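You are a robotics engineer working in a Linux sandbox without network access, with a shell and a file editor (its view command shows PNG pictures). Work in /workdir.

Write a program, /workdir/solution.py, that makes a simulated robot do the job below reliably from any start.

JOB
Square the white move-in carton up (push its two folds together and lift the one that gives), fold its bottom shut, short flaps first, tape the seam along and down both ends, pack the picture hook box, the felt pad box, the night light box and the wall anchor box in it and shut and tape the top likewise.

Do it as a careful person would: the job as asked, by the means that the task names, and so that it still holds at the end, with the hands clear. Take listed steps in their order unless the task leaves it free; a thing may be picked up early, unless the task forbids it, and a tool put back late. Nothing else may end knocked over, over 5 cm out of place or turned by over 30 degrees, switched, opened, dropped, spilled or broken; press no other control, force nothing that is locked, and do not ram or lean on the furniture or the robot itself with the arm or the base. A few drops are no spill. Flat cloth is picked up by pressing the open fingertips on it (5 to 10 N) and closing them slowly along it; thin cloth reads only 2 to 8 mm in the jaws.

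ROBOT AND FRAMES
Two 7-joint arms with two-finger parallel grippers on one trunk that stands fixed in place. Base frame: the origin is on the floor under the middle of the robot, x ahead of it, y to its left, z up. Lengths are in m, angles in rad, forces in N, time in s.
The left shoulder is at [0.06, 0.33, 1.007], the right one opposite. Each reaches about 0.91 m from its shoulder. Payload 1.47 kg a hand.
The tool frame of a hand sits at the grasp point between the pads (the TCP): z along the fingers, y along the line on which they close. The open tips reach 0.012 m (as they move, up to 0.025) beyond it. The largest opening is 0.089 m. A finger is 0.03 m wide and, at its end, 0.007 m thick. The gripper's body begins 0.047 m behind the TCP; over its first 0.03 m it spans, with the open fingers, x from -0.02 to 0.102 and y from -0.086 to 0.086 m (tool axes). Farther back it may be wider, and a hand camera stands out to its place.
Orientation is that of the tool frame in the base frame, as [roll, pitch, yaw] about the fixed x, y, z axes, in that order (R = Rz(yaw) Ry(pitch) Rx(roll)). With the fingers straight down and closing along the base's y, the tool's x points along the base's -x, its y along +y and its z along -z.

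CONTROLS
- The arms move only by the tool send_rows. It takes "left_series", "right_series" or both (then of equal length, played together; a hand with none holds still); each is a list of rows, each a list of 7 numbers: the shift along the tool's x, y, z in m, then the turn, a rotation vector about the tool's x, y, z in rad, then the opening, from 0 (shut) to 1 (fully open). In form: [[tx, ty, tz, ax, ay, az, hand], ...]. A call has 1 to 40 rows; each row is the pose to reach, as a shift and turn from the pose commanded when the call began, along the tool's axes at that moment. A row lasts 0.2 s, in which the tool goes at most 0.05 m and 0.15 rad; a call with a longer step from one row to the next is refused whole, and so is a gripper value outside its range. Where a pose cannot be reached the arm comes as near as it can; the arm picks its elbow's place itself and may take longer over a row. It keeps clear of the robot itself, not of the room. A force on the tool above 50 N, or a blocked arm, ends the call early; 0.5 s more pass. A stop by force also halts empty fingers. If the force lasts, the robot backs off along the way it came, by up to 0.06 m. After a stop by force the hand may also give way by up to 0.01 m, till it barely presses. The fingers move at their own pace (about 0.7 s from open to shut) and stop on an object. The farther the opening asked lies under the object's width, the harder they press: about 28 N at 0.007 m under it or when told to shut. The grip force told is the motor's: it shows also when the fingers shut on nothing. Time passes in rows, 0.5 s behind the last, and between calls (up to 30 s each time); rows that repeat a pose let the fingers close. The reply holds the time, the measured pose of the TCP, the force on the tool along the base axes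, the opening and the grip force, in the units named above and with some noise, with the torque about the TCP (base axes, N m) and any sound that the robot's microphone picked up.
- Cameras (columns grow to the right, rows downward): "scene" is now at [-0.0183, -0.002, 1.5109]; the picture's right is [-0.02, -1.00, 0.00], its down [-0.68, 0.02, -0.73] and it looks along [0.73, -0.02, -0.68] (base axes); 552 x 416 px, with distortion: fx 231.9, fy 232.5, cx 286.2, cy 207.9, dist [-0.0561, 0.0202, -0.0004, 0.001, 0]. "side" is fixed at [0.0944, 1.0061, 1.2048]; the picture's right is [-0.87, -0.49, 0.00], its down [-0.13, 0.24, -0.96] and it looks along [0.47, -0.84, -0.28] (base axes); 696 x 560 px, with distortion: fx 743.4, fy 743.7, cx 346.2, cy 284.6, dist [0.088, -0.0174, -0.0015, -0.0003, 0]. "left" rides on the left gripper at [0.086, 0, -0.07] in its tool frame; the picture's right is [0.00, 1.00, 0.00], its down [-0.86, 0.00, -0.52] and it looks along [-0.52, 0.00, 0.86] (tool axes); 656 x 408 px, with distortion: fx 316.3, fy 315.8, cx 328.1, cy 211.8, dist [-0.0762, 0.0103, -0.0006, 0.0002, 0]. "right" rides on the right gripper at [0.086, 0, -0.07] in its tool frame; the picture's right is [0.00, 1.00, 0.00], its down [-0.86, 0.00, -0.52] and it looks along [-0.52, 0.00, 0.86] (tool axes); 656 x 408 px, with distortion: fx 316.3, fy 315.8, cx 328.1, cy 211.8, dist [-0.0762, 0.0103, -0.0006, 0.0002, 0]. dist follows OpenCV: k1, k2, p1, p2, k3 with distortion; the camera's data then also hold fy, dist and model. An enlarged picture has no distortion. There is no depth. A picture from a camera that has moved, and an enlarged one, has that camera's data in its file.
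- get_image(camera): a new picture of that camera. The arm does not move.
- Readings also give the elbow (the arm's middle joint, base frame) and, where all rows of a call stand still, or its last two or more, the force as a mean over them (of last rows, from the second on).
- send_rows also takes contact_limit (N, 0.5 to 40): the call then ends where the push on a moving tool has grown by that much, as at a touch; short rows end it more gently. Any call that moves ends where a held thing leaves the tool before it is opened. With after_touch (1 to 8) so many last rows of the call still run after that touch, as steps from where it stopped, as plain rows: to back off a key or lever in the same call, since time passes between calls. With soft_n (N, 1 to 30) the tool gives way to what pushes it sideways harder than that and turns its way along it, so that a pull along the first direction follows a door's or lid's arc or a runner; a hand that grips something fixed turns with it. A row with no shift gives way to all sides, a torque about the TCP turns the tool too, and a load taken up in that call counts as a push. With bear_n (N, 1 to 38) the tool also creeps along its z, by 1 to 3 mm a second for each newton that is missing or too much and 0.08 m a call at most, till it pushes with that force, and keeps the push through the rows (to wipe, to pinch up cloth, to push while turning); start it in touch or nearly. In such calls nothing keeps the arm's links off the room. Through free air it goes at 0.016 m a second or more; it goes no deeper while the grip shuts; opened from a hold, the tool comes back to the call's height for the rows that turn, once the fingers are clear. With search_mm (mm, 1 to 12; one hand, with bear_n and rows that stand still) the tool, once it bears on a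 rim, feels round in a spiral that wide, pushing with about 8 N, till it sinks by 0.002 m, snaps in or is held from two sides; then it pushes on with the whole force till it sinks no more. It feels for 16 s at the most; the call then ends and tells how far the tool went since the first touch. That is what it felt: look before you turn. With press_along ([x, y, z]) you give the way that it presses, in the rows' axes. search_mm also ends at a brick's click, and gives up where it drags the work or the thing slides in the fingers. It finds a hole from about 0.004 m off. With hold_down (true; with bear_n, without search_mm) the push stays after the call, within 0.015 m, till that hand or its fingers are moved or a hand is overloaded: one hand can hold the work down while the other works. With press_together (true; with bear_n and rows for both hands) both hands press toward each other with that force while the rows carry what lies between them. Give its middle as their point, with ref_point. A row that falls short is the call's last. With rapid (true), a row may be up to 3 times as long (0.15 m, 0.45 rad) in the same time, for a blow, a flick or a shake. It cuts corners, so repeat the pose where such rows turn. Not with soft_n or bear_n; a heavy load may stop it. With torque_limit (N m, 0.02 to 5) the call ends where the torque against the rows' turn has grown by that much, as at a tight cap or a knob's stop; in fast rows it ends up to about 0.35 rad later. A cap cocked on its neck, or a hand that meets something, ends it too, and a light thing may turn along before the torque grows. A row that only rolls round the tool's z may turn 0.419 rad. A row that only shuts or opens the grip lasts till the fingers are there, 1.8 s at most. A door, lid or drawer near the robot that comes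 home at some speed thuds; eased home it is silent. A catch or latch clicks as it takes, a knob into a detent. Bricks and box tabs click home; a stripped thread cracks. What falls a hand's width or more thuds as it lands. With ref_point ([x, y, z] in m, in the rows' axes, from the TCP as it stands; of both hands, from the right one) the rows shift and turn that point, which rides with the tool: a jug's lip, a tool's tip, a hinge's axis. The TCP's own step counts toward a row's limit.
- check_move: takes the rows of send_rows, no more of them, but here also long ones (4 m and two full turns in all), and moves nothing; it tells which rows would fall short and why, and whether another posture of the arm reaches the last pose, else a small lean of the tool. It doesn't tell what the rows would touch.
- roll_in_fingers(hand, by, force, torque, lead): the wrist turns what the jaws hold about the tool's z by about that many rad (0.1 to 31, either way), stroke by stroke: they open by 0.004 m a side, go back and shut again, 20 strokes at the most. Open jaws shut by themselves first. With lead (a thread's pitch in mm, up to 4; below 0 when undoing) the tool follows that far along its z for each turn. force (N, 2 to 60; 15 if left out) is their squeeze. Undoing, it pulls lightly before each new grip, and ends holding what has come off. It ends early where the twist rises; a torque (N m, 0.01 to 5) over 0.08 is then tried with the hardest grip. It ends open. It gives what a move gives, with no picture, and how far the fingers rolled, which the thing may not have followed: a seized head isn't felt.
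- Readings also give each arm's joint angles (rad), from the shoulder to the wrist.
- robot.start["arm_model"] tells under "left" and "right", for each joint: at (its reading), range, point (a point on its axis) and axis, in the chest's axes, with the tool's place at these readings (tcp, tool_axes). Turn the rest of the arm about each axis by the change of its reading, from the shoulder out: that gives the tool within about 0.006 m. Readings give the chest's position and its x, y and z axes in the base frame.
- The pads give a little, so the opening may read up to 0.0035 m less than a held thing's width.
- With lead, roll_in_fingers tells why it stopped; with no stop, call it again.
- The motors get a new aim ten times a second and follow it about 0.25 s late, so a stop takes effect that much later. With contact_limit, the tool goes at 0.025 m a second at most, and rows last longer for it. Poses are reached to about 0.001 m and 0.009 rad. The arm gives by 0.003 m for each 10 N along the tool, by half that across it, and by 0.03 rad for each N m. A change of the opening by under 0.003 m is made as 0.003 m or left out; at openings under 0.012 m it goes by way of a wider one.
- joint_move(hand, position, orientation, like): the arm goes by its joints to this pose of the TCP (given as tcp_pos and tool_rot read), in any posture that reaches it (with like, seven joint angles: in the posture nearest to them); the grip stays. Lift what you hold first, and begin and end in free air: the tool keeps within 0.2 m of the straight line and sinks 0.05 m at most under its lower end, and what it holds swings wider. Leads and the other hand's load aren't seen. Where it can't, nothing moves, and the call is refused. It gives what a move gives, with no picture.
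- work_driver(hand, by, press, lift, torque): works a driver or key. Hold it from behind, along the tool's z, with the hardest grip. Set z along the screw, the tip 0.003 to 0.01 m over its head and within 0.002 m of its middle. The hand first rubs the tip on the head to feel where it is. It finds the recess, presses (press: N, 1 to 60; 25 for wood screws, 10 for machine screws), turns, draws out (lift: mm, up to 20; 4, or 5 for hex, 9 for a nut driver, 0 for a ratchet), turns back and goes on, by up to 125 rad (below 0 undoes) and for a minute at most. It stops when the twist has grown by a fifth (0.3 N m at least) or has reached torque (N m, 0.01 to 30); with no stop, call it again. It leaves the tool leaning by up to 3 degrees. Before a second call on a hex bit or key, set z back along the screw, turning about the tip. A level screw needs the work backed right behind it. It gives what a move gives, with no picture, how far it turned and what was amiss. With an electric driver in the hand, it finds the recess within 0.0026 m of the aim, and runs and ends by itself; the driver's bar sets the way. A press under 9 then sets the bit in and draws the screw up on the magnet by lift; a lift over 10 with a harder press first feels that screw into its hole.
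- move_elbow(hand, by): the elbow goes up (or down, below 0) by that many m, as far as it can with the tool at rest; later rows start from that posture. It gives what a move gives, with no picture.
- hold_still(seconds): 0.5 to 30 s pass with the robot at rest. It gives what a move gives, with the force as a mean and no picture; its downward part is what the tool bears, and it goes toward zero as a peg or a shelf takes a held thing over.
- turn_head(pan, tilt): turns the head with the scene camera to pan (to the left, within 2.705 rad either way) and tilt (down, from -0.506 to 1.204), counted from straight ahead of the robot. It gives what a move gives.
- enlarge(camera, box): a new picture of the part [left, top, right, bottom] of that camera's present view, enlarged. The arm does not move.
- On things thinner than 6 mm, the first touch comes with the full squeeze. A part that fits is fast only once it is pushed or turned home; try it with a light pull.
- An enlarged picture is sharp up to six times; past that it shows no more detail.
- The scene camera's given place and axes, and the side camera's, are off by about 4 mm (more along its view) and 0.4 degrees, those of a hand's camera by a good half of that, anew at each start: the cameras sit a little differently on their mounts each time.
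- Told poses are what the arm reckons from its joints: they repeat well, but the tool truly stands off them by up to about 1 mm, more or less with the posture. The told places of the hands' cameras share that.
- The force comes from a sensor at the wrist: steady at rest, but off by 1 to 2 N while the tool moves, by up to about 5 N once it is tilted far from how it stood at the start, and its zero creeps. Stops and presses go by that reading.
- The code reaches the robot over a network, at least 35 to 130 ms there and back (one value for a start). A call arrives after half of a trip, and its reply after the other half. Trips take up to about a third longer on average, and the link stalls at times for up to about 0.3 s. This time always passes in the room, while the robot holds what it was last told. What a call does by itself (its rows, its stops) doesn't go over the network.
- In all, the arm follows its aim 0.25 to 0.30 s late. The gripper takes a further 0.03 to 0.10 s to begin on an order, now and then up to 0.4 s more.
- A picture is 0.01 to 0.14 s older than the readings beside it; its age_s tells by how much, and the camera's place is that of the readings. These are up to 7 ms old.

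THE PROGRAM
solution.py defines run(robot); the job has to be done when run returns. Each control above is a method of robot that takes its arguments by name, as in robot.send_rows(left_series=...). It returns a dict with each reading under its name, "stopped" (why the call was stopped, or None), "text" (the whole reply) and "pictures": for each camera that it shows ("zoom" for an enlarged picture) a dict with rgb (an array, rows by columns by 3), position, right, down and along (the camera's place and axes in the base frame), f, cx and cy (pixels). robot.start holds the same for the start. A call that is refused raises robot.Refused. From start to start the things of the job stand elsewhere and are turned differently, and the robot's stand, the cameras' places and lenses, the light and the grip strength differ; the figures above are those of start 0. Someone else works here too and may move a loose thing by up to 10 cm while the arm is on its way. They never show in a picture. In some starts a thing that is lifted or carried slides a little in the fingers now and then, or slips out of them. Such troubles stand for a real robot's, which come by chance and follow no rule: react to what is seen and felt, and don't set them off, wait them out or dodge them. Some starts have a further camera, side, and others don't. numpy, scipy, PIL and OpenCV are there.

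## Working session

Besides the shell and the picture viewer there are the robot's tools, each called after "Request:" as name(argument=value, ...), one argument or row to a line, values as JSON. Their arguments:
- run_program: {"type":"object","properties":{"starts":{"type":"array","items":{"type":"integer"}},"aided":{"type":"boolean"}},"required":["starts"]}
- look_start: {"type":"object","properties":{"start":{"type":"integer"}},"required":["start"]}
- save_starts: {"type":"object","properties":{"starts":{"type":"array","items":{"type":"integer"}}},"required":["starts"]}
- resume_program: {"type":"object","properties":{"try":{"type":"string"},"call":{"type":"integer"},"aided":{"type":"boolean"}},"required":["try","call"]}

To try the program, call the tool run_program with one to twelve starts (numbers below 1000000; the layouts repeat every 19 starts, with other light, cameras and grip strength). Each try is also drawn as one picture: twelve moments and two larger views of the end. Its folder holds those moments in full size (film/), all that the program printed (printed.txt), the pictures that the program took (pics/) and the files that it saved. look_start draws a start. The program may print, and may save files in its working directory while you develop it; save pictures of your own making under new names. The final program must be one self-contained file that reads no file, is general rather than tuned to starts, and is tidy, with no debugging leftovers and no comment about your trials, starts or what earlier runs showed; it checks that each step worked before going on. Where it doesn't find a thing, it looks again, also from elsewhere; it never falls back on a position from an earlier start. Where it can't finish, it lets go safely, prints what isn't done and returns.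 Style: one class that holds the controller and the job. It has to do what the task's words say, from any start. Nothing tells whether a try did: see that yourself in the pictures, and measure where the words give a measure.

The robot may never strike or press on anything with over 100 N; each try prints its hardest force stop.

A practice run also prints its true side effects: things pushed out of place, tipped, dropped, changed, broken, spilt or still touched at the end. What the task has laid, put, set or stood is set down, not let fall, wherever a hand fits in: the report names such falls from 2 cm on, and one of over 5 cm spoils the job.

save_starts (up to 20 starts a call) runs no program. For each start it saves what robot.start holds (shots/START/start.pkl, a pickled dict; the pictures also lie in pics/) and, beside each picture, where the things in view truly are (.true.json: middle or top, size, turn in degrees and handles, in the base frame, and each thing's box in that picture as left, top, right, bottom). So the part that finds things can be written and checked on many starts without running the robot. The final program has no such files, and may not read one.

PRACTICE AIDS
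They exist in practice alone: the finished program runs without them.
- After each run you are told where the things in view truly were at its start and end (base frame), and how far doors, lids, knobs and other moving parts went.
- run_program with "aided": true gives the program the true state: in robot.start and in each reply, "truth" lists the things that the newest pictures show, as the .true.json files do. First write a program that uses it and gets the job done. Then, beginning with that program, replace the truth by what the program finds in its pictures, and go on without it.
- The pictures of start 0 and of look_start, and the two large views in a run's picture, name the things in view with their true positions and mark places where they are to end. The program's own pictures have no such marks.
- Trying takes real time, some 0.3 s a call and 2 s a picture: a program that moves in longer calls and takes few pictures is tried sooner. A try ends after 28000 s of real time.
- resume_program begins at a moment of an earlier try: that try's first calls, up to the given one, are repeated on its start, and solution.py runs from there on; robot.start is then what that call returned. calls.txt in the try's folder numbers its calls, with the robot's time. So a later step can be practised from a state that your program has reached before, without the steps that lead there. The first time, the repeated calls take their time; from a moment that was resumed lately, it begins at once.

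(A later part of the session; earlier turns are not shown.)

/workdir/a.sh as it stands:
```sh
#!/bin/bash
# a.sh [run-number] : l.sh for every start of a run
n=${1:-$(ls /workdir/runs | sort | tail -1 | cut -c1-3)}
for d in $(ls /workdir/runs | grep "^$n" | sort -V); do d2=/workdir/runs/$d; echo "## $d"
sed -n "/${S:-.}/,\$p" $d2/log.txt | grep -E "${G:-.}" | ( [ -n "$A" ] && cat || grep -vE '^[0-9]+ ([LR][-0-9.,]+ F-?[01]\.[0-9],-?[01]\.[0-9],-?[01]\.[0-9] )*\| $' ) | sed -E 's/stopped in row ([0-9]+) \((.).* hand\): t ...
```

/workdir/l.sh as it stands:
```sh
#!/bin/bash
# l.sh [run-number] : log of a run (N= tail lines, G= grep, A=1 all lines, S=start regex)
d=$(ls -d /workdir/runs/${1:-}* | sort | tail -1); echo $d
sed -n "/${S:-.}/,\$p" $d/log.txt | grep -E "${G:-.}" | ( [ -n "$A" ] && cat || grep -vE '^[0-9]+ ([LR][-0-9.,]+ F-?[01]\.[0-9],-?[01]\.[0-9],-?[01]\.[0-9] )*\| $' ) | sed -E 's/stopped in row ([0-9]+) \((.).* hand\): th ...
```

Request:
run_program(
  starts=[95,96,98,99,100,104,106,107,108,109,110,112],
)

```text
start 95: the program ran to its end; ended at 935 s after 471 calls; force stops 0; side effects: none; picture: runs/088_start95/film.png
truly, at the start (base frame, m): picture hook box middle [0.805, 0.281, 0.766], turned -172.0 degrees; white move-in carton inside top [0.645, -0.23, 0.818], turned -90.0 degrees; felt pad box middle [0.69, 0.264, 0.763], turned -172.0 degrees; night light box middle [0.82, 0.182, 0.768], turned -172.0 degrees; wall anchor box middle [0.705, 0.165, 0.765], turned -172.0 degrees; white move-in carton left bottom flap middle [0.605, -0.195, 0.748], turned to 0.0 degrees (shut 90.0, open 0.0); white move-in carton front bottom flap middle [0.601, -0.23, 0.742], turned to 0.0 degrees (shut 90.0, open 0.0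); white move-in carton back bottom flap middle [0.601, -0.38, 0.751], turned to 0.0 degrees (shut 90.0, open 0.0); white move-in carton right bottom flap middle [0.605, -0.415, 0.744], turned to -0.0 degrees (shut 90.0, open 0.0); white move-in carton left wall middle [0.69, -0.195, 0.748], turned to 2.0 degrees (shut 90.0, open 0.0); white move-in carton back wall middle [0.69, -0.38, 0.751], turned to 178.0 degrees (shut 90.0, open 0.0)
truly, at the end (base frame, m): white move-in carton middle [0.61, -0.224, 0.792], turned 164.0 degrees; picture hook box middle [0.675, -0.181, 0.764], turned 75.0 degrees; white move-in carton inside top [0.631, -0.15, 0.748], turned 164.0 degrees; felt pad box middle [0.61, -0.158, 0.759], turned 75.0 degrees; night light box middle [0.675, -0.183, 0.8], turned 74.0 degrees; wall anchor box middle [0.61, -0.163, 0.79], turned 75.0 degrees
truly, parts that move: white move-in carton left bottom flap turns from 90 (shut) to 0 (open) degrees: 0 at the start, 0 to 155.5 on the way, 89.7 at the end; white move-in carton front bottom flap turns from 90 (shut) to 0 (open) degrees: 0 at the start, -0.2 to 90.5 on the way, 90 at the end; white move-in carton back bottom flap turns from 90 (shut) to 0 (open) degrees: 0 at the start, -1.5 to 90.4 on the way, 90 at the end; white move-in carton right bottom flap turns from 90 (shut) to 0 (open) degrees: -0 at the start, -0 to 150.5 on the way, 89.7 at the end; white move-in carton left wall turns from 90 (shut) to 0 (open) degrees: 2 at the start, 2 to 135 on the way, 88.4 at the end; white move-in carton back wall turns from 90 (shut) to 0 (open) degrees: 178 at the start, 45 to 178 on the way, 91.6 at the end; white move-in carton right wall turns from 90 (shut) to 0 (open) degrees: 2 at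 the start, 2 to 135 on the way, 88.4 at the end; white move-in carton back top flap turns from 90 (shut) to 0 (open) degrees: 0 at the start, -59.4 to 91 on the way, 90.3 at the end

start 96: the program ran to its end; ended at 897 s after 450 calls; force stops 0; side effects: none; picture: runs/088_start96/film.png
truly, at the start (base frame, m): picture hook box middle [0.652, 0.213, 0.766], turned -79.0 degrees; white move-in carton inside top [0.545, -0.23, 0.818], turned -90.0 degrees; felt pad box middle [0.674, 0.099, 0.763], turned -79.0 degrees; night light box middle [0.75, 0.233, 0.768], turned -79.0 degrees; wall anchor box middle [0.772, 0.119, 0.765], turned -79.0 degrees; white move-in carton left bottom flap middle [0.505, -0.195, 0.748], turned to 0.0 degrees (shut 90.0, open 0.0); white move-in carton front bottom flap middle [0.501, -0.23, 0.742], turned to 0.0 degrees (shut 90.0, open 0.0); white move-in carton left wall middle [0.59, -0.195, 0.748], turned to 2.0 degrees (shut 90.0, open 0.0); white move-in carton back bottom flap middle [0.501, -0.38, 0.751], turned to 0.0 degrees (shut 90.0, open 0.0); white move-in carton back wall middle [0.59, -0.38, 0.751], turned to 178.0 degrees (shut 90.0, open 0.0); white move-in carton right bottom flap middle [0.505, -0.415, 0.744], turned to -0.0 degrees (shut 90.0, open 0.0); white move-in carton left top flap middle [0.675, -0.195, 0.748], turned to 0.0 degrees (shut 90.0, open 0.0); white move-in carton front top flap middle [0.679, -0.23, 0.742], turned to 0.0 degrees (shut 90.0, open 0.0); white move-in carton right wall middle [0.59, -0.415, 0.744], turned to 2.0 degrees (shut 90.0, open 0.0); white move-in carton back top flap middle [0.679, -0.38, 0.751], turned to 0.0 degrees (shut 90.0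, open 0.0); red tape gun middle [0.62, -0.575, 0.769], turned 0.0 degrees
truly, at the end (base frame, m): white move-in carton middle [0.552, -0.191, 0.792], turned 156.0 degrees; picture hook box middle [0.62, -0.157, 0.764], turned -113.0 degrees; white move-in carton inside top [0.583, -0.121, 0.748], turned 156.0 degrees; felt pad box middle [0.555, -0.13, 0.76], turned -114.0 degrees; night light box middle [0.622, -0.157, 0.8], turned -113.0 degrees; wall anchor box middle [0.557, -0.13, 0.79], turned -114.0 degrees; red tape gun middle [0.62, -0.573, 0.769], turned 0.0 degrees
truly, parts that move: white move-in carton left bottom flap turns from 90 (shut) to 0 (open) degrees: 0 at the start, 0 to 157.5 on the way, 89.7 at the end; white move-in carton front bottom flap turns from 90 (shut) to 0 (open) degrees: 0 at the start, 0 to 90.5 on the way, 90 at the end; white move-in carton left wall turns from 90 (shut) to 0 (open) degrees: 2 at the start, 2 to 135 on the way, 87.9 at the end; white move-in carton back bottom flap turns from 90 (shut) to 0 (open) degrees: 0 at the start, -1.5 to 90.4 on the way, 90 at the end; white move-in carton back wall turns from 90 (shut) to 0 (open) degrees: 178 at the start, 45 to 178 on the way, 92 at the end; white move-in carton right bottom flap turns from 90 (shut) to 0 (open) degrees: -0 at the start, -0 to 148.6 on the way, 89.7 at the end; white move-in carton left top flap turns from 90 (shut) to 0 (open) degrees: 0 at the start, 0 to 104.6 on the way, 90 at the end; white move-in carton front top flap turns from 90 (shut) to 0 (open) degrees: 0 at the start, -109.7 to 90.3 on the way, 90.2 at the end

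start 98: the program ran to its end; ended at 973 s after 493 calls; force stops 0; side effects: none; picture: runs/088_start98/film.png
truly, at the start (base frame, m): white move-in carton middle [0.597, -0.313, 0.742], turned -79.0 degrees; picture hook box middle [0.651, 0.128, 0.766], turned -91.0 degrees; white move-in carton inside top [0.553, -0.322, 0.818], turned -79.0 degrees; felt pad box middle [0.649, 0.012, 0.763], turned -91.0 degrees; night light box middle [0.751, 0.125, 0.768], turned -91.0 degrees; wall anchor box middle [0.749, 0.009, 0.765], turned -91.0 degrees; white move-in carton left bottom flap middle [0.507, -0.295, 0.748], turned to 0.0 degrees (shut 90.0, open 0.0); white move-in carton front bottom flap middle [0.509, -0.33, 0.742], turned to 0.0 degrees (shut 90.0, open 0.0); white move-in carton left wall middle [0.59, -0.279, 0.748], turned to 2.0 degrees (shut 90.0, open 0.0); white move-in carton back bottom flap middle [0.538, -0.477, 0.751], turned to 0.0 degrees (shut 90.0, open 0.0); white move-in carton back wall middle [0.625, -0.46, 0.751], turned to 178.0 degrees (shut 90.0, open 0.0); white move-in carton right bottom flap middle [0.548, -0.511, 0.744], turned to -0.0 degrees (shut 90.0, open 0.0); white move-in carton left top flap middle [0.673, -0.263, 0.748], turned to 0.0 degrees (shut 90.0, open 0.0); white move-in carton front top flap middle [0.684, -0.296, 0.742], turned to 0.0 degrees (shut 90.0, open 0.0); white move-in carton right wall middle [0.631, -0.495, 0.744], turned to 2.0 degrees (shut 90.0, open 0.0); white move-in carton back top flap middle [0.712, -0.444, 0.751], turned to 0.0 degrees (shut 90.0, open 0.0)
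truly, at the end (base frame, m): white move-in carton middle [0.576, -0.267, 0.792], turned 168.0 degrees; picture hook box middle [0.632, -0.222, 0.764], turned -101.0 degrees; white move-in carton inside top [0.592, -0.192, 0.748], turned 168.0 degrees; felt pad box middle [0.565, -0.208, 0.76], turned -101.0 degrees; night light box middle [0.636, -0.225, 0.8], turned -102.0 degrees; wall anchor box middle [0.568, -0.209, 0.79], turned 78.0 degrees
truly, parts that move: white move-in carton left bottom flap turns from 90 (shut) to 0 (open) degrees: 0 at the start, 0 to 162.2 on the way, 89.7 at the end; white move-in carton front bottom flap turns from 90 (shut) to 0 (open) degrees: 0 at the start, 0 to 90.5 on the way, 90 at the end; white move-in carton left wall turns from 90 (shut) to 0 (open) degrees: 2 at the start, 2 to 135 on the way, 87.7 at the end; white move-in carton back bottom flap turns from 90 (shut) to 0 (open) degrees: 0 at the start, -1.5 to 90.4 on the way, 90 at the end; white move-in carton back wall turns from 90 (shut) to 0 (open) degrees: 178 at the start, 45 to 178 on the way, 92.3 at the end; white move-in carton right bottom flap turns from 90 (shut) to 0 (open) degrees: -0 at the start, -0 to 146.2 on the way, 89.7 at the end; white move-in carton left top flap turns from 90 (shut) to 0 (open) degrees: 0 at the start, 0 to 104.7 on the way, 90 at the end; white move-in carton front top flap turns from 90 (shut) to 0 (open) degrees: 0 at the start, -109.1 to 90.3 on the way, 90.2 at the end

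start 99: the program ran to its end; ended at 1028 s after 526 calls; force stops 0; side effects: none; picture: runs/088_start99/film.png
truly, at the start (base frame, m): white move-in carton middle [0.628, -0.256, 0.742], turned -120.0 degrees; picture hook box middle [0.729, 0.182, 0.766], turned 109.0 degrees; white move-in carton inside top [0.59, -0.234, 0.818], turned -120.0 degrees; felt pad box middle [0.691, 0.292, 0.763], turned 109.0 degrees; night light box middle [0.635, 0.149, 0.768], turned 109.0 degrees; wall anchor box middle [0.596, 0.258, 0.765], turned 109.0 degrees; white move-in carton back bottom flap middle [0.476, -0.342, 0.751], turned to 0.0 degrees (shut 90.0, open 0.0); white move-in carton right bottom flap middle [0.462, -0.374, 0.744], turned to -0.0 degrees (shut 90.0, open 0.0); white move-in carton front bottom flap middle [0.552, -0.212, 0.742], turned to 0.0 degrees (shut 90.0, open 0.0); white move-in carton left bottom flap middle [0.573, -0.183, 0.748], turned to 0.0 degrees (shut 90.0, open 0.0); white move-in carton back wall middle [0.553, -0.386, 0.751], turned to 178.0 degrees (shut 90.0, open 0.0); white move-in carton left wall middle [0.646, -0.226, 0.748], turned to 2.0 degrees (shut 90.0, open 0.0); white move-in carton back top flap middle [0.63, -0.431, 0.751], turned to 0.0 degrees (shut 90.0, open 0.0)
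truly, at the end (base frame, m): white move-in carton middle [0.6, -0.226, 0.792], turned 162.0 degrees; picture hook box middle [0.666, -0.185, 0.764], turned 72.0 degrees; white move-in carton inside top [0.624, -0.153, 0.748], turned 162.0 degrees; felt pad box middle [0.601, -0.164, 0.759], turned 73.0 degrees; night light box middle [0.667, -0.185, 0.8], turned 73.0 degrees; wall anchor box middle [0.603, -0.164, 0.79], turned 73.0 degrees; red tape gun middle [0.616, -0.574, 0.769], turned -14.0 degrees
truly, parts that move: white move-in carton back bottom flap turns from 90 (shut) to 0 (open) degrees: 0 at the start, -1.5 to 90.4 on the way, 90 at the end; white move-in carton right bottom flap turns from 90 (shut) to 0 (open) degrees: -0 at the start, -0 to 153.6 on the way, 89.7 at the end; white move-in carton front bottom flap turns from 90 (shut) to 0 (open) degrees: 0 at the start, -0.9 to 90.4 on the way, 90 at the end; white move-in carton left bottom flap turns from 90 (shut) to 0 (open) degrees: 0 at the start, 0 to 154.3 on the way, 89.7 at the end; white move-in carton back wall turns from 90 (shut) to 0 (open) degrees: 178 at the start, 46.5 to 178 on the way, 92.3 at the end; white move-in carton left wall turns from 90 (shut) to 0 (open) degrees: 2 at the start, 2 to 133.5 on the way, 87.7 at the end; white move-in carton back top flap turns from 90 (shut) to 0 (open) degrees: 0 at the start, -58.7 to 90.6 on the way, 90.3 at the end; white move-in carton front top flap turns from 90 (shut) to 0 (open) degrees: 0 at the start, -107.2 to 90.3 on the way, 90.2 at the end

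start 100: the program ran to its end; ended at 1025 s after 494 calls; force stops 0; side effects: none; picture: runs/088_start100/film.png
truly, at the start (base frame, m): white move-in carton middle [0.635, -0.15, 0.742], turned -87.0 degrees; picture hook box middle [0.794, 0.209, 0.766], turned -127.0 degrees; white move-in carton inside top [0.591, -0.152, 0.818], turned -87.0 degrees; felt pad box middle [0.724, 0.117, 0.763], turned -127.0 degrees; night light box middle [0.874, 0.149, 0.768], turned -127.0 degrees; wall anchor box middle [0.804, 0.056, 0.765], turned -127.0 degrees; white move-in carton back bottom flap middle [0.554, -0.304, 0.751], turned to 0.0 degrees (shut 90.0, open 0.0); white move-in carton right bottom flap middle [0.559, -0.339, 0.744], turned to -0.0 degrees (shut 90.0, open 0.0); white move-in carton front bottom flap middle [0.547, -0.154, 0.742], turned to 0.0 degrees (shut 90.0, open 0.0); white move-in carton back wall middle [0.643, -0.3, 0.751], turned to 178.0 degrees (shut 90.0, open 0.0); white move-in carton left bottom flap middle [0.549, -0.119, 0.748], turned to 0.0 degrees (shut 90.0, open 0.0); white move-in carton left wall middle [0.634, -0.115, 0.748], turned to 2.0 degrees (shut 90.0, open 0.0); white move-in carton back top flap middle [0.731, -0.295, 0.751], turned to 0.0 degrees (shut 90.0, open 0.0); white move-in carton front top flap middle [0.724, -0.145, 0.742], turned to 0.0 degrees (shut 90.0, open 0.0); white move-in carton left top flap middle [0.718, -0.111, 0.748], turned to 0.0 degrees (shut 90.0, open 0.0)
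truly, at the end (base frame, m): white move-in carton middle [0.623, -0.226, 0.792], turned 164.0 degrees; picture hook box middle [0.685, -0.177, 0.764], turned 75.0 degrees; white move-in carton inside top [0.644, -0.152, 0.748], turned 164.0 degrees; felt pad box middle [0.615, -0.162, 0.76], turned 74.0 degrees; night light box middle [0.692, -0.182, 0.8], turned 74.0 degrees; wall anchor box middle [0.621, -0.163, 0.79], turned 75.0 degrees
truly, parts that move: white move-in carton back bottom flap turns from 90 (shut) to 0 (open) degrees: 0 at the start, -1.5 to 90.3 on the way, 90 at the end; white move-in carton right bottom flap turns from 90 (shut) to 0 (open) degrees: -0 at the start, -0 to 148.1 on the way, 89.7 at the end; white move-in carton front bottom flap turns from 90 (shut) to 0 (open) degrees: 0 at the start, -1.3 to 90.3 on the way, 90 at the end; white move-in carton back wall turns from 90 (shut) to 0 (open) degrees: 178 at the start, 45 to 178 on the way, 92.5 at the end; white move-in carton left bottom flap turns from 90 (shut) to 0 (open) degrees: 0 at the start, 0 to 159.8 on the way, 89.7 at the end; white move-in carton left wall turns from 90 (shut) to 0 (open) degrees: 2 at the start, 2 to 135 on the way, 87.5 at the end; white move-in carton back top flap turns from 90 (shut) to 0 (open) degrees: 0 at the start, -59.3 to 90.8 on the way, 90.2 at the end; white move-in carton front top flap turns from 90 (shut) to 0 (open) degrees: 0 at the start, -108.8 to 90.3 on the way, 90.2 at the end

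start 104: the program ran to its end; ended at 1177 s after 586 calls; force stops 0; side effects: none; picture: runs/088_start104/film.png
truly, at the start (base frame, m): white move-in carton middle [0.645, -0.234, 0.742], turned -100.0 degrees; picture hook box middle [0.69, 0.113, 0.766], turned -175.0 degrees; white move-in carton inside top [0.601, -0.226, 0.818], turned -100.0 degrees; felt pad box middle [0.575, 0.103, 0.763], turned -175.0 degrees; night light box middle [0.699, 0.013, 0.768], turned -175.0 degrees; wall anchor box middle [0.583, 0.003, 0.765], turned -175.0 degrees; spares board middle [0.637, 0.058, 0.744], turned -175.0 degrees; white move-in carton left bottom flap middle [0.567, -0.185, 0.748], turned to 0.0 degrees (shut 90.0, open 0.0); white move-in carton front bottom flap middle [0.557, -0.219, 0.742], turned to 0.0 degrees (shut 90.0, open 0.0); white move-in carton back bottom flap middle [0.532, -0.366, 0.751], turned to 0.0 degrees (shut 90.0, open 0.0); white move-in carton right bottom flap middle [0.53, -0.402, 0.744], turned to -0.0 degrees (shut 90.0, open 0.0); white move-in carton left wall middle [0.651, -0.199, 0.748], turned to 2.0 degrees (shut 90.0, open 0.0); white move-in carton back wall middle [0.62, -0.381, 0.751], turned to 178.0 degrees (shut 90.0, open 0.0)
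truly, at the end (base frame, m): white move-in carton middle [0.588, -0.278, 0.792], turned 169.0 degrees; picture hook box middle [0.645, -0.224, 0.764], turned 79.0 degrees; white move-in carton inside top [0.603, -0.203, 0.748], turned 169.0 degrees; felt pad box middle [0.578, -0.215, 0.76], turned 80.0 degrees; night light box middle [0.653, -0.23, 0.8], turned 78.0 degrees; wall anchor box middle [0.581, -0.217, 0.79], turned -100.0 degrees; red tape gun middle [0.585, -0.561, 0.769], turned 8.0 degrees
truly, parts that move: white move-in carton left bottom flap turns from 90 (shut) to 0 (open) degrees: 0 at the start, 0 to 163.4 on the way, 89.7 at the end; white move-in carton front bottom flap turns from 90 (shut) to 0 (open) degrees: 0 at the start, -0.4 to 90.6 on the way, 90 at the end; white move-in carton back bottom flap turns from 90 (shut) to 0 (open) degrees: 0 at the start, -1.5 to 90.4 on the way, 90 at the end; white move-in carton right bottom flap turns from 90 (shut) to 0 (open) degrees: -0 at the start, -0 to 146 on the way, 89.7 at the end; white move-in carton left wall turns from 90 (shut) to 0 (open) degrees: 2 at the start, 2 to 135 on the way, 88.4 at the end; white move-in carton back wall turns from 90 (shut) to 0 (open) degrees: 178 at the start, 45 to 178 on the way, 91.6 at the end; white move-in carton back top flap turns from 90 (shut) to 0 (open) degrees: 0 at the start, -59.1 to 91 on the way, 90.3 at the end; white move-in carton front top flap turns from 90 (shut) to 0 (open) degrees: 0 at the start, -108.2 to 90.3 on the way, 90.2 at the end

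start 106: the program ran to its end; ended at 1160 s after 590 calls; force stops 0; side effects: none; picture: runs/088_start106/film.png
truly, at the start (base frame, m): white move-in carton middle [0.59, -0.28, 0.742], turned -90.0 degrees; picture hook box middle [0.538, 0.032, 0.766], turned -79.0 degrees; white move-in carton inside top [0.545, -0.28, 0.818], turned -90.0 degrees; felt pad box middle [0.559, -0.082, 0.763], turned -79.0 degrees; night light box middle [0.636, 0.05, 0.768], turned -79.0 degrees; wall anchor box middle [0.657, -0.064, 0.765], turned -79.0 degrees; white move-in carton back bottom flap middle [0.501, -0.43, 0.751], turned to 0.0 degrees (shut 90.0, open 0.0); white move-in carton right bottom flap middle [0.505, -0.465, 0.744], turned to -0.0 degrees (shut 90.0, open 0.0); white move-in carton back wall middle [0.59, -0.43, 0.751], turned to 178.0 degrees (shut 90.0, open 0.0); white move-in carton right wall middle [0.59, -0.465, 0.744], turned to 2.0 degrees (shut 90.0, open 0.0); white move-in carton front bottom flap middle [0.501, -0.28, 0.742], turned to 0.0 degrees (shut 90.0, open 0.0); white move-in carton left bottom flap middle [0.505, -0.245, 0.748], turned to 0.0 degrees (shut 90.0, open 0.0); white move-in carton back top flap middle [0.679, -0.43, 0.751], turned to 0.0 degrees (shut 90.0, open 0.0); red tape gun middle [0.6, -0.62, 0.769], turned 15.0 degrees; white move-in carton left wall middle [0.59, -0.245, 0.748], turned to 2.0 degrees (shut 90.0, open 0.0); white move-in carton front top flap middle [0.679, -0.28, 0.742], turned to 0.0 degrees (shut 90.0, open 0.0)
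truly, at the end (base frame, m): white move-in carton middle [0.551, -0.369, 0.792], turned 164.0 degrees; picture hook box middle [0.612, -0.329, 0.764], turned -105.0 degrees; white move-in carton inside top [0.573, -0.296, 0.748], turned 164.0 degrees; felt pad box middle [0.541, -0.305, 0.76], turned -105.0 degrees; night light box middle [0.615, -0.328, 0.8], turned -106.0 degrees; wall anchor box middle [0.545, -0.305, 0.79], turned -105.0 degrees; red tape gun middle [0.599, -0.616, 0.769], turned 15.0 degrees; white move-in carton front top flap middle [0.562, -0.333, 0.843], turned to 90.2 degrees (shut 90.0, open 0.0)
truly, parts that move: white move-in carton back bottom flap turns from 90 (shut) to 0 (open) degrees: 0 at the start, -1.5 to 90.4 on the way, 90 at the end; white move-in carton right bottom flap turns from 90 (shut) to 0 (open) degrees: -0 at the start, -0 to 153.9 on the way, 89.7 at the end; white move-in carton back wall turns from 90 (shut) to 0 (open) degrees: 178 at the start, 45 to 178 on the way, 92.5 at the end; white move-in carton right wall turns from 90 (shut) to 0 (open) degrees: 2 at the start, 2 to 135 on the way, 87.5 at the end; white move-in carton front bottom flap turns from 90 (shut) to 0 (open) degrees: 0 at the start, 0 to 90.4 on the way, 90 at the end; white move-in carton left bottom flap turns from 90 (shut) to 0 (open) degrees: 0 at the start, 0 to 154 on the way, 89.7 at the end; white move-in carton back top flap turns from 90 (shut) to 0 (open) degrees: 0 at the start, -59.3 to 90.9 on the way, 90.3 at the end; white move-in carton left wall turns from 90 (shut) to 0 (open) degrees: 2 at the start, 2 to 135 on the way, 87.5 at the end

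start 107: the program ran to its end; ended at 919 s after 460 calls; force stops 0; side effects: none; picture: runs/088_start107/film.png
truly, at the start (base frame, m): white move-in carton middle [0.59, -0.28, 0.742], turned -90.0 degrees; picture hook box middle [0.62, 0.228, 0.766], turned -90.0 degrees; white move-in carton inside top [0.545, -0.28, 0.818], turned -90.0 degrees; felt pad box middle [0.62, 0.112, 0.763], turned -90.0 degrees; night light box middle [0.72, 0.228, 0.768], turned -90.0 degrees; wall anchor box middle [0.72, 0.112, 0.765], turned -90.0 degrees; white move-in carton left bottom flap middle [0.505, -0.245, 0.748], turned to 0.0 degrees (shut 90.0, open 0.0); white move-in carton front bottom flap middle [0.501, -0.28, 0.742], turned to 0.0 degrees (shut 90.0, open 0.0); white move-in carton back bottom flap middle [0.501, -0.43, 0.751], turned to 0.0 degrees (shut 90.0, open 0.0); white move-in carton left wall middle [0.59, -0.245, 0.748], turned to 2.0 degrees (shut 90.0, open 0.0); white move-in carton back wall middle [0.59, -0.43, 0.751], turned to 178.0 degrees (shut 90.0, open 0.0); white move-in carton left top flap middle [0.675, -0.245, 0.748], turned to 0.0 degrees (shut 90.0, open 0.0); white move-in carton front top flap middle [0.679, -0.28, 0.742], turned to 0.0 degrees (shut 90.0, open 0.0); white move-in carton back top flap middle [0.679, -0.43, 0.751], turned to 0.0 degrees (shut 90.0, open 0.0)
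truly, at the end (base frame, m): white move-in carton middle [0.558, -0.205, 0.792], turned 155.0 degrees; picture hook box middle [0.624, -0.171, 0.764], turned -115.0 degrees; white move-in carton inside top [0.591, -0.135, 0.748], turned 155.0 degrees; felt pad box middle [0.561, -0.142, 0.76], turned -114.0 degrees; night light box middle [0.627, -0.174, 0.8], turned -115.0 degrees; wall anchor box middle [0.566, -0.145, 0.79], turned -115.0 degrees; red tape gun middle [0.618, -0.625, 0.769], turned 0.0 degrees
truly, parts that move: white move-in carton left bottom flap turns from 90 (shut) to 0 (open) degrees: 0 at the start, 0 to 159.8 on the way, 89.7 at the end; white move-in carton front bottom flap turns from 90 (shut) to 0 (open) degrees: 0 at the start, 0 to 90.4 on the way, 90 at the end; white move-in carton back bottom flap turns from 90 (shut) to 0 (open) degrees: 0 at the start, -1.5 to 90.3 on the way, 90 at the end; white move-in carton left wall turns from 90 (shut) to 0 (open) degrees: 2 at the start, 2 to 135 on the way, 87.6 at the end; white move-in carton back wall turns from 90 (shut) to 0 (open) degrees: 178 at the start, 45 to 178 on the way, 92.4 at the end; white move-in carton left top flap turns from 90 (shut) to 0 (open) degrees: 0 at the start, 0 to 104.7 on the way, 90 at the end; white move-in carton front top flap turns from 90 (shut) to 0 (open) degrees: 0 at the start, -109.2 to 90.3 on the way, 90.2 at the end; white move-in carton back top flap turns from 90 (shut) to 0 (open) degrees: 0 at the start, -58.7 to 90.7 on the way, 90.3 at the end

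start 108: the program ran to its end; ended at 973 s after 485 calls; force stops 0; side effects: none; picture: runs/088_start108/film.png
truly, at the start (base frame, m): white move-in carton middle [0.6, -0.183, 0.742], turned -91.0 degrees; picture hook box middle [0.696, 0.106, 0.766], turned 179.0 degrees; white move-in carton inside top [0.556, -0.183, 0.818], turned -91.0 degrees; felt pad box middle [0.58, 0.109, 0.763], turned 179.0 degrees; night light box middle [0.694, 0.006, 0.768], turned 179.0 degrees; wall anchor box middle [0.578, 0.009, 0.765], turned 179.0 degrees; white move-in carton back bottom flap middle [0.51, -0.332, 0.751], turned to 0.0 degrees (shut 90.0, open 0.0); white move-in carton front bottom flap middle [0.512, -0.182, 0.742], turned to 0.0 degrees (shut 90.0, open 0.0); white move-in carton left bottom flap middle [0.516, -0.147, 0.748], turned to 0.0 degrees (shut 90.0, open 0.0); white move-in carton back wall middle [0.598, -0.333, 0.751], turned to 178.0 degrees (shut 90.0, open 0.0); white move-in carton left wall middle [0.601, -0.148, 0.748], turned to 2.0 degrees (shut 90.0, open 0.0); white move-in carton back top flap middle [0.687, -0.334, 0.751], turned to 0.0 degrees (shut 90.0, open 0.0); spares board middle [0.637, 0.058, 0.744], turned 179.0 degrees; white move-in carton front top flap middle [0.689, -0.184, 0.742], turned to 0.0 degrees (shut 90.0, open 0.0); white move-in carton left top flap middle [0.686, -0.149, 0.748], turned to 0.0 degrees (shut 90.0, open 0.0)
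truly, at the end (base frame, m): white move-in carton middle [0.569, -0.279, 0.792], turned 167.0 degrees; picture hook box middle [0.63, -0.234, 0.764], turned 77.0 degrees; white move-in carton inside top [0.587, -0.204, 0.748], turned 167.0 degrees; felt pad box middle [0.565, -0.217, 0.759], turned 77.0 degrees; night light box middle [0.635, -0.233, 0.8], turned 77.0 degrees; wall anchor box middle [0.568, -0.217, 0.79], turned 77.0 degrees
truly, parts that move: white move-in carton back bottom flap turns from 90 (shut) to 0 (open) degrees: 0 at the start, -1.5 to 90.5 on the way, 90 at the end; white move-in carton front bottom flap turns from 90 (shut) to 0 (open) degrees: 0 at the start, -0.3 to 90.4 on the way, 90 at the end; white move-in carton left bottom flap turns from 90 (shut) to 0 (open) degrees: 0 at the start, 0 to 151.6 on the way, 89.7 at the end; white move-in carton back wall turns from 90 (shut) to 0 (open) degrees: 178 at the start, 45 to 178 on the way, 92.1 at the end; white move-in carton left wall turns from 90 (shut) to 0 (open) degrees: 2 at the start, 2 to 135 on the way, 87.9 at the end; white move-in carton back top flap turns from 90 (shut) to 0 (open) degrees: 0 at the start, -59.5 to 90.6 on the way, 90.3 at the end; white move-in carton front top flap turns from 90 (shut) to 0 (open) degrees: 0 at the start, -108.7 to 90.3 on the way, 90.2 at the end; white move-in carton left top flap turns from 90 (shut) to 0 (open) degrees: 0 at the start, 0 to 104.6 on the way, 90 at the end

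start 109: the program ran to its end; ended at 1050 s after 517 calls; force stops 0; side effects: none; picture: runs/088_start109/film.png
truly, at the start (base frame, m): white move-in carton middle [0.596, -0.222, 0.742], turned -68.0 degrees; picture hook box middle [0.61, 0.174, 0.766], turned -134.0 degrees; white move-in carton inside top [0.555, -0.238, 0.818], turned -68.0 degrees; felt pad box middle [0.53, 0.09, 0.763], turned -134.0 degrees; night light box middle [0.682, 0.105, 0.768], turned -134.0 degrees; wall anchor box middle [0.602, 0.021, 0.765], turned -134.0 degrees; white move-in carton front bottom flap middle [0.514, -0.255, 0.742], turned to 0.0 degrees (shut 90.0, open 0.0); white move-in carton left bottom flap middle [0.504, -0.221, 0.748], turned to 0.0 degrees (shut 90.0, open 0.0); spares board middle [0.606, 0.097, 0.744], turned -134.0 degrees; white move-in carton back bottom flap middle [0.569, -0.394, 0.751], turned to 0.0 degrees (shut 90.0, open 0.0); white move-in carton left wall middle [0.583, -0.189, 0.748], turned to 2.0 degrees (shut 90.0, open 0.0); white move-in carton right bottom flap middle [0.586, -0.425, 0.744], turned to -0.0 degrees (shut 90.0, open 0.0); white move-in carton back wall middle [0.652, -0.361, 0.751], turned to 178.0 degrees (shut 90.0, open 0.0); white move-in carton right wall middle [0.665, -0.394, 0.744], turned to 2.0 degrees (shut 90.0, open 0.0); white move-in carton left top flap middle [0.662, -0.158, 0.748], turned to 0.0 degrees (shut 90.0, open 0.0); white move-in carton front top flap middle [0.679, -0.189, 0.742], turned to 0.0 degrees (shut 90.0, open 0.0)
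truly, at the end (base frame, m): white move-in carton middle [0.582, -0.279, 0.792], turned 167.0 degrees; picture hook box middle [0.642, -0.235, 0.764], turned 79.0 degrees; white move-in carton inside top [0.599, -0.204, 0.748], turned 167.0 degrees; felt pad box middle [0.574, -0.216, 0.76], turned -102.0 degrees; night light box middle [0.645, -0.232, 0.8], turned 78.0 degrees; wall anchor box middle [0.577, -0.218, 0.79], turned -102.0 degrees; red tape gun middle [0.605, -0.555, 0.769], turned -2.0 degrees
truly, parts that move: white move-in carton front bottom flap turns from 90 (shut) to 0 (open) degrees: 0 at the start, -0.1 to 90.4 on the way, 90 at the end; white move-in carton left bottom flap turns from 90 (shut) to 0 (open) degrees: 0 at the start, 0 to 156.6 on the way, 89.7 at the end; white move-in carton back bottom flap turns from 90 (shut) to 0 (open) degrees: 0 at the start, -1.5 to 90.4 on the way, 90 at the end; white move-in carton left wall turns from 90 (shut) to 0 (open) degrees: 2 at the start, 2 to 135 on the way, 87.7 at the end; white move-in carton right bottom flap turns from 90 (shut) to 0 (open) degrees: -0 at the start, -0 to 153.1 on the way, 89.7 at the end; white move-in carton back wall turns from 90 (shut) to 0 (open) degrees: 178 at the start, 45 to 178 on the way, 92.3 at the end; white move-in carton right wall turns from 90 (shut) to 0 (open) degrees: 2 at the start, 2 to 135 on the way, 87.7 at the end; white move-in carton left top flap turns from 90 (shut) to 0 (open) degrees: 0 at the start, 0 to 104.7 on the way, 90 at the end

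start 110: the program ran to its end; ended at 940 s after 482 calls; force stops 0; side effects: none; picture: runs/088_start110/film.png
truly, at the start (base frame, m): white move-in carton middle [0.709, -0.347, 0.742], turned 90.0 degrees; picture hook box middle [0.682, 0.032, 0.766], turned 79.0 degrees; white move-in carton inside top [0.754, -0.347, 0.818], turned 90.0 degrees; felt pad box middle [0.704, 0.145, 0.763], turned 79.0 degrees; night light box middle [0.584, 0.05, 0.768], turned 79.0 degrees; wall anchor box middle [0.606, 0.164, 0.765], turned 79.0 degrees; white move-in carton front top flap middle [0.62, -0.347, 0.742], turned to 0.0 degrees (shut 90.0, open 0.0); white move-in carton left top flap middle [0.624, -0.382, 0.748], turned to 0.0 degrees (shut 90.0, open 0.0); white move-in carton back top flap middle [0.62, -0.197, 0.751], turned to 0.0 degrees (shut 90.0, open 0.0); white move-in carton right top flap middle [0.624, -0.162, 0.744], turned to -0.0 degrees (shut 90.0, open 0.0); white move-in carton left wall middle [0.709, -0.382, 0.748], turned to 2.0 degrees (shut 90.0, open 0.0); white move-in carton back wall middle [0.709, -0.197, 0.751], turned to 178.0 degrees (shut 90.0, open 0.0)
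truly, at the end (base frame, m): white move-in carton middle [0.638, -0.091, 0.792], turned -13.0 degrees; picture hook box middle [0.667, -0.198, 0.764], turned 78.0 degrees; white move-in carton inside top [0.621, -0.166, 0.748], turned -13.0 degrees; felt pad box middle [0.602, -0.184, 0.759], turned 78.0 degrees; night light box middle [0.672, -0.199, 0.8], turned 78.0 degrees; wall anchor box middle [0.602, -0.184, 0.79], turned 77.0 degrees
truly, parts that move: white move-in carton front top flap turns from 90 (shut) to 0 (open) degrees: 0 at the start, -58.9 to 91 on the way, 90.3 at the end; white move-in carton left top flap turns from 90 (shut) to 0 (open) degrees: 0 at the start, 0 to 112.4 on the way, 90 at the end; white move-in carton back top flap turns from 90 (shut) to 0 (open) degrees: 0 at the start, -108.7 to 90.3 on the way, 90.2 at the end; white move-in carton right top flap turns from 90 (shut) to 0 (open) degrees: -0 at the start, -0 to 104.7 on the way, 90 at the end; white move-in carton left wall turns from 90 (shut) to 0 (open) degrees: 2 at the start, 2 to 133.3 on the way, 88.4 at the end; white move-in carton back wall turns from 90 (shut) to 0 (open) degrees: 178 at the start, 46.7 to 178 on the way, 91.6 at the end; white move-in carton right wall turns from 90 (shut) to 0 (open) degrees: 2 at the start, 2 to 133.3 on the way, 88.4 at the end; white move-in carton back bottom flap turns from 90 (shut) to 0 (open) degrees: 0 at the start, -0.9 to 90.5 on the way, 90 at the end

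start 112: the program ran to its end; ended at 909 s after 458 calls; force stops 0; side effects: none; picture: runs/088_start112/film.png
truly, at the start (base frame, m): white move-in carton middle [0.552, -0.173, 0.742], turned -69.0 degrees; picture hook box middle [0.616, 0.187, 0.766], turned 106.0 degrees; white move-in carton inside top [0.511, -0.188, 0.818], turned -69.0 degrees; felt pad box middle [0.584, 0.299, 0.763], turned 106.0 degrees; night light box middle [0.52, 0.16, 0.768], turned 106.0 degrees; wall anchor box middle [0.488, 0.271, 0.765], turned 106.0 degrees; white move-in carton left bottom flap middle [0.46, -0.17, 0.748], turned to 0.0 degrees (shut 90.0, open 0.0); white move-in carton front bottom flap middle [0.469, -0.204, 0.742], turned to 0.0 degrees (shut 90.0, open 0.0); spares board middle [0.552, 0.229, 0.744], turned 106.0 degrees; white move-in carton left wall middle [0.54, -0.14, 0.748], turned to 2.0 degrees (shut 90.0, open 0.0); white move-in carton back bottom flap middle [0.522, -0.344, 0.751], turned to 0.0 degrees (shut 90.0, open 0.0); white move-in carton left top flap middle [0.619, -0.11, 0.748], turned to 0.0 degrees (shut 90.0, open 0.0); white move-in carton front top flap middle [0.635, -0.141, 0.742], turned to 0.0 degrees (shut 90.0, open 0.0); white move-in carton back wall middle [0.605, -0.313, 0.751], turned to 178.0 degrees (shut 90.0, open 0.0); white move-in carton right bottom flap middle [0.538, -0.376, 0.744], turned to -0.0 degrees (shut 90.0, open 0.0); white move-in carton right wall middle [0.617, -0.346, 0.744], turned to 2.0 degrees (shut 90.0, open 0.0)
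truly, at the end (base frame, m): white move-in carton middle [0.582, -0.188, 0.792], turned 159.0 degrees; picture hook box middle [0.646, -0.15, 0.764], turned 69.0 degrees; white move-in carton inside top [0.609, -0.116, 0.748], turned 159.0 degrees; felt pad box middle [0.582, -0.126, 0.76], turned 70.0 degrees; night light box middle [0.653, -0.153, 0.8], turned 69.0 degrees; wall anchor box middle [0.588, -0.127, 0.79], turned 70.0 degrees; red tape gun middle [0.601, -0.531, 0.769], turned 20.0 degrees
truly, parts that move: white move-in carton left bottom flap turns from 90 (shut) to 0 (open) degrees: 0 at the start, 0 to 155.5 on the way, 89.7 at the end; white move-in carton front bottom flap turns from 90 (shut) to 0 (open) degrees: 0 at the start, -0.5 to 90.4 on the way, 90 at the end; white move-in carton left wall turns from 90 (shut) to 0 (open) degrees: 2 at the start, 2 to 135 on the way, 87.9 at the end; white move-in carton back bottom flap turns from 90 (shut) to 0 (open) degrees: 0 at the start, -1.5 to 90.4 on the way, 90 at the end; white move-in carton left top flap turns from 90 (shut) to 0 (open) degrees: 0 at the start, 0 to 104.6 on the way, 90 at the end; white move-in carton front top flap turns from 90 (shut) to 0 (open) degrees: 0 at the start, -108.8 to 90.3 on the way, 90.2 at the end; white move-in carton back wall turns from 90 (shut) to 0 (open) degrees: 178 at the start, 45 to 178 on the way, 92.1 at the end; white move-in carton right bottom flap turns from 90 (shut) to 0 (open) degrees: -0 at the start, -0 to 150.2 on the way, 89.7 at the end
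```

```bash
cd /workdir; G='=== (end|fail)|!!|where|File|MOVED|Error|thud|LEFT-TOOL|out of reach' W=200 ./a.sh 088
```

```text
## 088_start95
=== end call 471 t=935 carton (0.6309,-0.1533,-15.4) L-0.7,-0.1,-0.0,1.8,-0.0,1.4,-0.8 R-0.8,-0.1,0.0,1.8,0.0,1.4,-0.8
## 088_start96
=== end call 450 t=897 carton (0.5774,-0.1190,-24.5) L-0.9,-0.1,0.1,1.8,0.0,1.4,-0.8 R-0.6,-0.1,-0.2,1.8,-0.0,1.4,-0.7
## 088_start98
=== end call 493 t=973 carton (0.5860,-0.1905,-12.7) L-0.8,-0.1,0.0,1.8,-0.0,1.4,-0.8 R-0.8,-0.1,-0.0,1.8,0.0,1.4,-0.8
## 088_start99
!! Trouble: the flat carton does not slide clear
  where attempt:1700 square_up:993 make_room:982
87 L0.626,0.231,1.000 F-0.5,0.3,0.4 R0.546,-0.076,0.869 F-0.2,0.1,-1.2 left hand out of reach, approached as far as the arm can: row 5 (row 5: the arm is stretched; short by 0.007 m and 0.0 rad) QR-0.
88 L0.626,0.231,0.999 F-0.2,0.4,0.0 R0.546,-0.076,0.869 F0.4,0.2,-0.5 left hand out of reach, approached as far as the arm can: row 1 (row 1: the arm is stretched; short by 0.01 m and 0.0 rad) QR-0.1,
89 L0.627,0.231,0.998 F-0.1,-0.1,0.2 R0.547,-0.075,0.868 F0.6,-0.2,-0.3 left hand out of reach, approached as far as the arm can: row 1 (row 1: the arm is stretched; short by 0.01 m and 0.0 rad) QR-0.
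90 L0.627,0.231,0.999 F-0.1,-0.1,0.4 R0.547,-0.075,0.869 F0.2,0.2,-0.3 left hand out of reach, approached as far as the arm can: row 1 (row 1: the arm is stretched; short by 0.01 m and 0.0 rad) QR-0.1
91 L0.628,0.231,0.999 F-0.2,0.2,0.0 R0.547,-0.075,0.869 F0.2,0.5,-0.7 left hand out of reach, approached as far as the arm can: row 1 (row 1: the arm is stretched; short by 0.008 m and 0.0 rad) QR-0.1
92 L0.628,0.231,0.999 F0.1,0.2,0.1 R0.546,-0.076,0.869 F-1.1,-0.8,-1.8 left hand out of reach, approached as far as the arm can: row 1 (row 1: the arm is stretched; short by 0.009 m and 0.0 rad) QR-0.
93 L0.628,0.230,0.998 F0.0,-0.1,0.2 R0.546,-0.076,0.869 F-0.8,-0.9,-2.3 left hand out of reach, approached as far as the arm can: row 1 (row 1: the arm is stretched; short by 0.009 m and 0.0 rad) QR-0
94 L0.628,0.230,0.999 F-0.2,0.0,0.3 R0.546,-0.076,0.868 F-0.8,-1.4,-2.1 left hand out of reach, approached as far as the arm can: row 1 (row 1: the arm is stretched; short by 0.009 m and 0.0 rad) QR-0
95 L0.628,0.230,0.999 F-0.2,0.0,0.3 R0.546,-0.075,0.867 F-1.1,-0.1,-1.9 left hand out of reach, approached as far as the arm can: row 1 (row 1: the arm is stretched; short by 0.009 m and 0.0 rad) QR-0
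!! Trouble: left hand out of reach, approached as far as the arm can: row 1 (row 1: the arm is stretched; short by 0.009 m and 0.0 rad)
  where attempt:1700 square_up:994 lift_fold:1034 move:549
=== end call 526 t=1027 carton (0.6260,-0.1553,-17.7) L-0.5,-0.1,-0.3,1.8,-0.0,1.4,-0.7 R-0.7,-0.1,-0.0,1.8,-0.0,1.4,-0.8
## 088_start100
=== end call 494 t=1024 carton (0.6390,-0.1483,-15.9) L-0.6,-0.1,-0.1,1.8,-0.0,1.4,-0.8 R-0.9,-0.1,0.1,1.8,0.0,1.4,-0.8
## 088_start104
!! Trouble: no tape has come off on the far wall
  where attempt:1700 seal:1664
=== end call 586 t=1176 carton (0.5985,-0.2023,-12.1) L-1.1,-0.1,0.3,1.8,0.0,1.4,-0.8 R-1.1,-0.1,0.3,1.8,0.0,1.4,-0.8
## 088_start106
!! Trouble: the tape gun has slipped in the right hand
  where attempt:1700 seal:1661 lay_tape:1591 carry:1586 go:557 move:539 send:519 check_grip:532
!! Trouble: the left hand finds nothing firm to press on
  where attempt:1700 seal:1661 lay_tape:1592 hold_down:590
=== end call 590 t=1159 carton (0.5645,-0.2920,-16.0) L-0.6,-0.1,-0.2,1.8,-0.0,1.4,-0.8 R-0.9,-0.1,0.1,1.8,0.0,1.4,-0.8
## 088_start107
=== end call 460 t=918 carton (0.5858,-0.1360,-26.0) L-0.6,-0.1,-0.1,1.8,-0.0,1.4,-0.8 R-0.6,-0.1,-0.2,1.8,-0.0,1.4,-0.8
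## 088_start108
=== end call 485 t=973 carton (0.5855,-0.2060,-13.7) L-0.8,-0.1,0.0,1.8,0.0,1.4,-0.8 R-0.8,-0.1,0.0,1.8,0.0,1.4,-0.8
## 088_start109
68 L0.411,0.013,0.987 F0.0,0.0,-0.3 R0.500,-0.515,1.000 F0.0,0.0,0.2 left hand out of reach, approached as far as the arm can: row 9 (row 9: joint 6, 7 at its end (1 is at the shoulder); short by 0.01
=== end call 517 t=1050 carton (0.5937,-0.2035,-12.9) L-0.6,-0.1,-0.2,1.8,-0.0,1.4,-0.7 R-0.8,-0.1,-0.0,1.8,-0.0,1.4,-0.8
## 088_start110
51 L0.532,-0.298,0.877 F-1.3,0.4,-2.6 R0.516,-0.628,0.982 F0.0,0.2,0.6 left hand out of reach, approached as far as the arm can: row 23 (row 23: the arm is stretched; short by 0.004 m and 0.0 rad) | 
52 L0.532,-0.299,0.877 F-1.3,0.3,-2.4 R0.511,-0.632,0.990 F-0.1,0.0,0.6 left hand out of reach, approached as far as the arm can: row 1 (row 1: the arm is stretched; short by 0.007 m and 0.017 rad) | 
53 L0.532,-0.299,0.875 F-0.8,0.9,-3.5 R0.504,-0.635,0.998 F0.4,-0.1,0.1 left hand out of reach, approached as far as the arm can: row 1 (row 1: the arm is stretched; short by 0.009 m and 0.017 rad) | 
54 L0.531,-0.299,0.874 F-0.4,1.7,-3.4 R0.497,-0.637,1.006 F0.1,0.3,0.1 left hand out of reach, approached as far as the arm can: row 1 (row 1: the arm is stretched; short by 0.009 m and 0.0 rad) | 
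55 L0.531,-0.299,0.874 F0.1,1.1,-3.0 R0.490,-0.638,1.014 F0.3,-0.2,0.5 left hand out of reach, approached as far as the arm can: row 1 (row 1: the arm is stretched; short by 0.01 m and 0.0 rad) | 
56 L0.530,-0.300,0.872 F-0.9,1.2,-3.0 R0.486,-0.640,1.018 F0.4,-0.2,0.6 left hand out of reach, approached as far as the arm can: row 1 (row 1: the arm is stretched; short by 0.005 m and 0.0 rad) | 
57 L0.530,-0.299,0.870 F0.1,0.9,-2.0 R0.483,-0.641,1.022 F0.1,-0.1,0.6 left hand out of reach, approached as far as the arm can: row 1 (row 1: the arm is stretched; short by 0.011 m and 0.0 rad) | 
58 L0.530,-0.299,0.869 F0.2,0.7,-2.4 R0.480,-0.641,1.026 F0.0,-0.4,0.8 left hand out of reach, approached as far as the arm can: row 1 (row 1: the arm is stretched; short by 0.005 m and 0.0 rad) | 
59 L0.531,-0.300,0.869 F0.1,0.8,-2.2 R0.477,-0.643,1.029 F0.1,-0.2,0.6 left hand out of reach, approached as far as the arm can: row 1 (row 1: the arm is stretched; short by 0.011 m and 0.0 rad) | 
!! Trouble: left hand out of reach, approached as far as the arm can: row 1 (row 1: the arm is stretched; short by 0.011 m and 0.0 rad)
  where attempt:1700 square_up:994 lift_fold:1034 move:549
=== end call 482 t=939 carton (0.6204,-0.1666,-13.2) L-0.8,-0.1,0.0,1.8,0.0,1.4,-0.8 R-0.8,-0.1,-0.0,1.8,-0.0,1.4,-0.8
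## 088_start112
=== end call 458 t=908 carton (0.6044,-0.1137,-21.0) L-0.5,-0.1,-0.2,1.8,-0.0,1.4,-0.7 R-0.8,-0.1,0.0,1.8,0.0,1.4,-0.8
```

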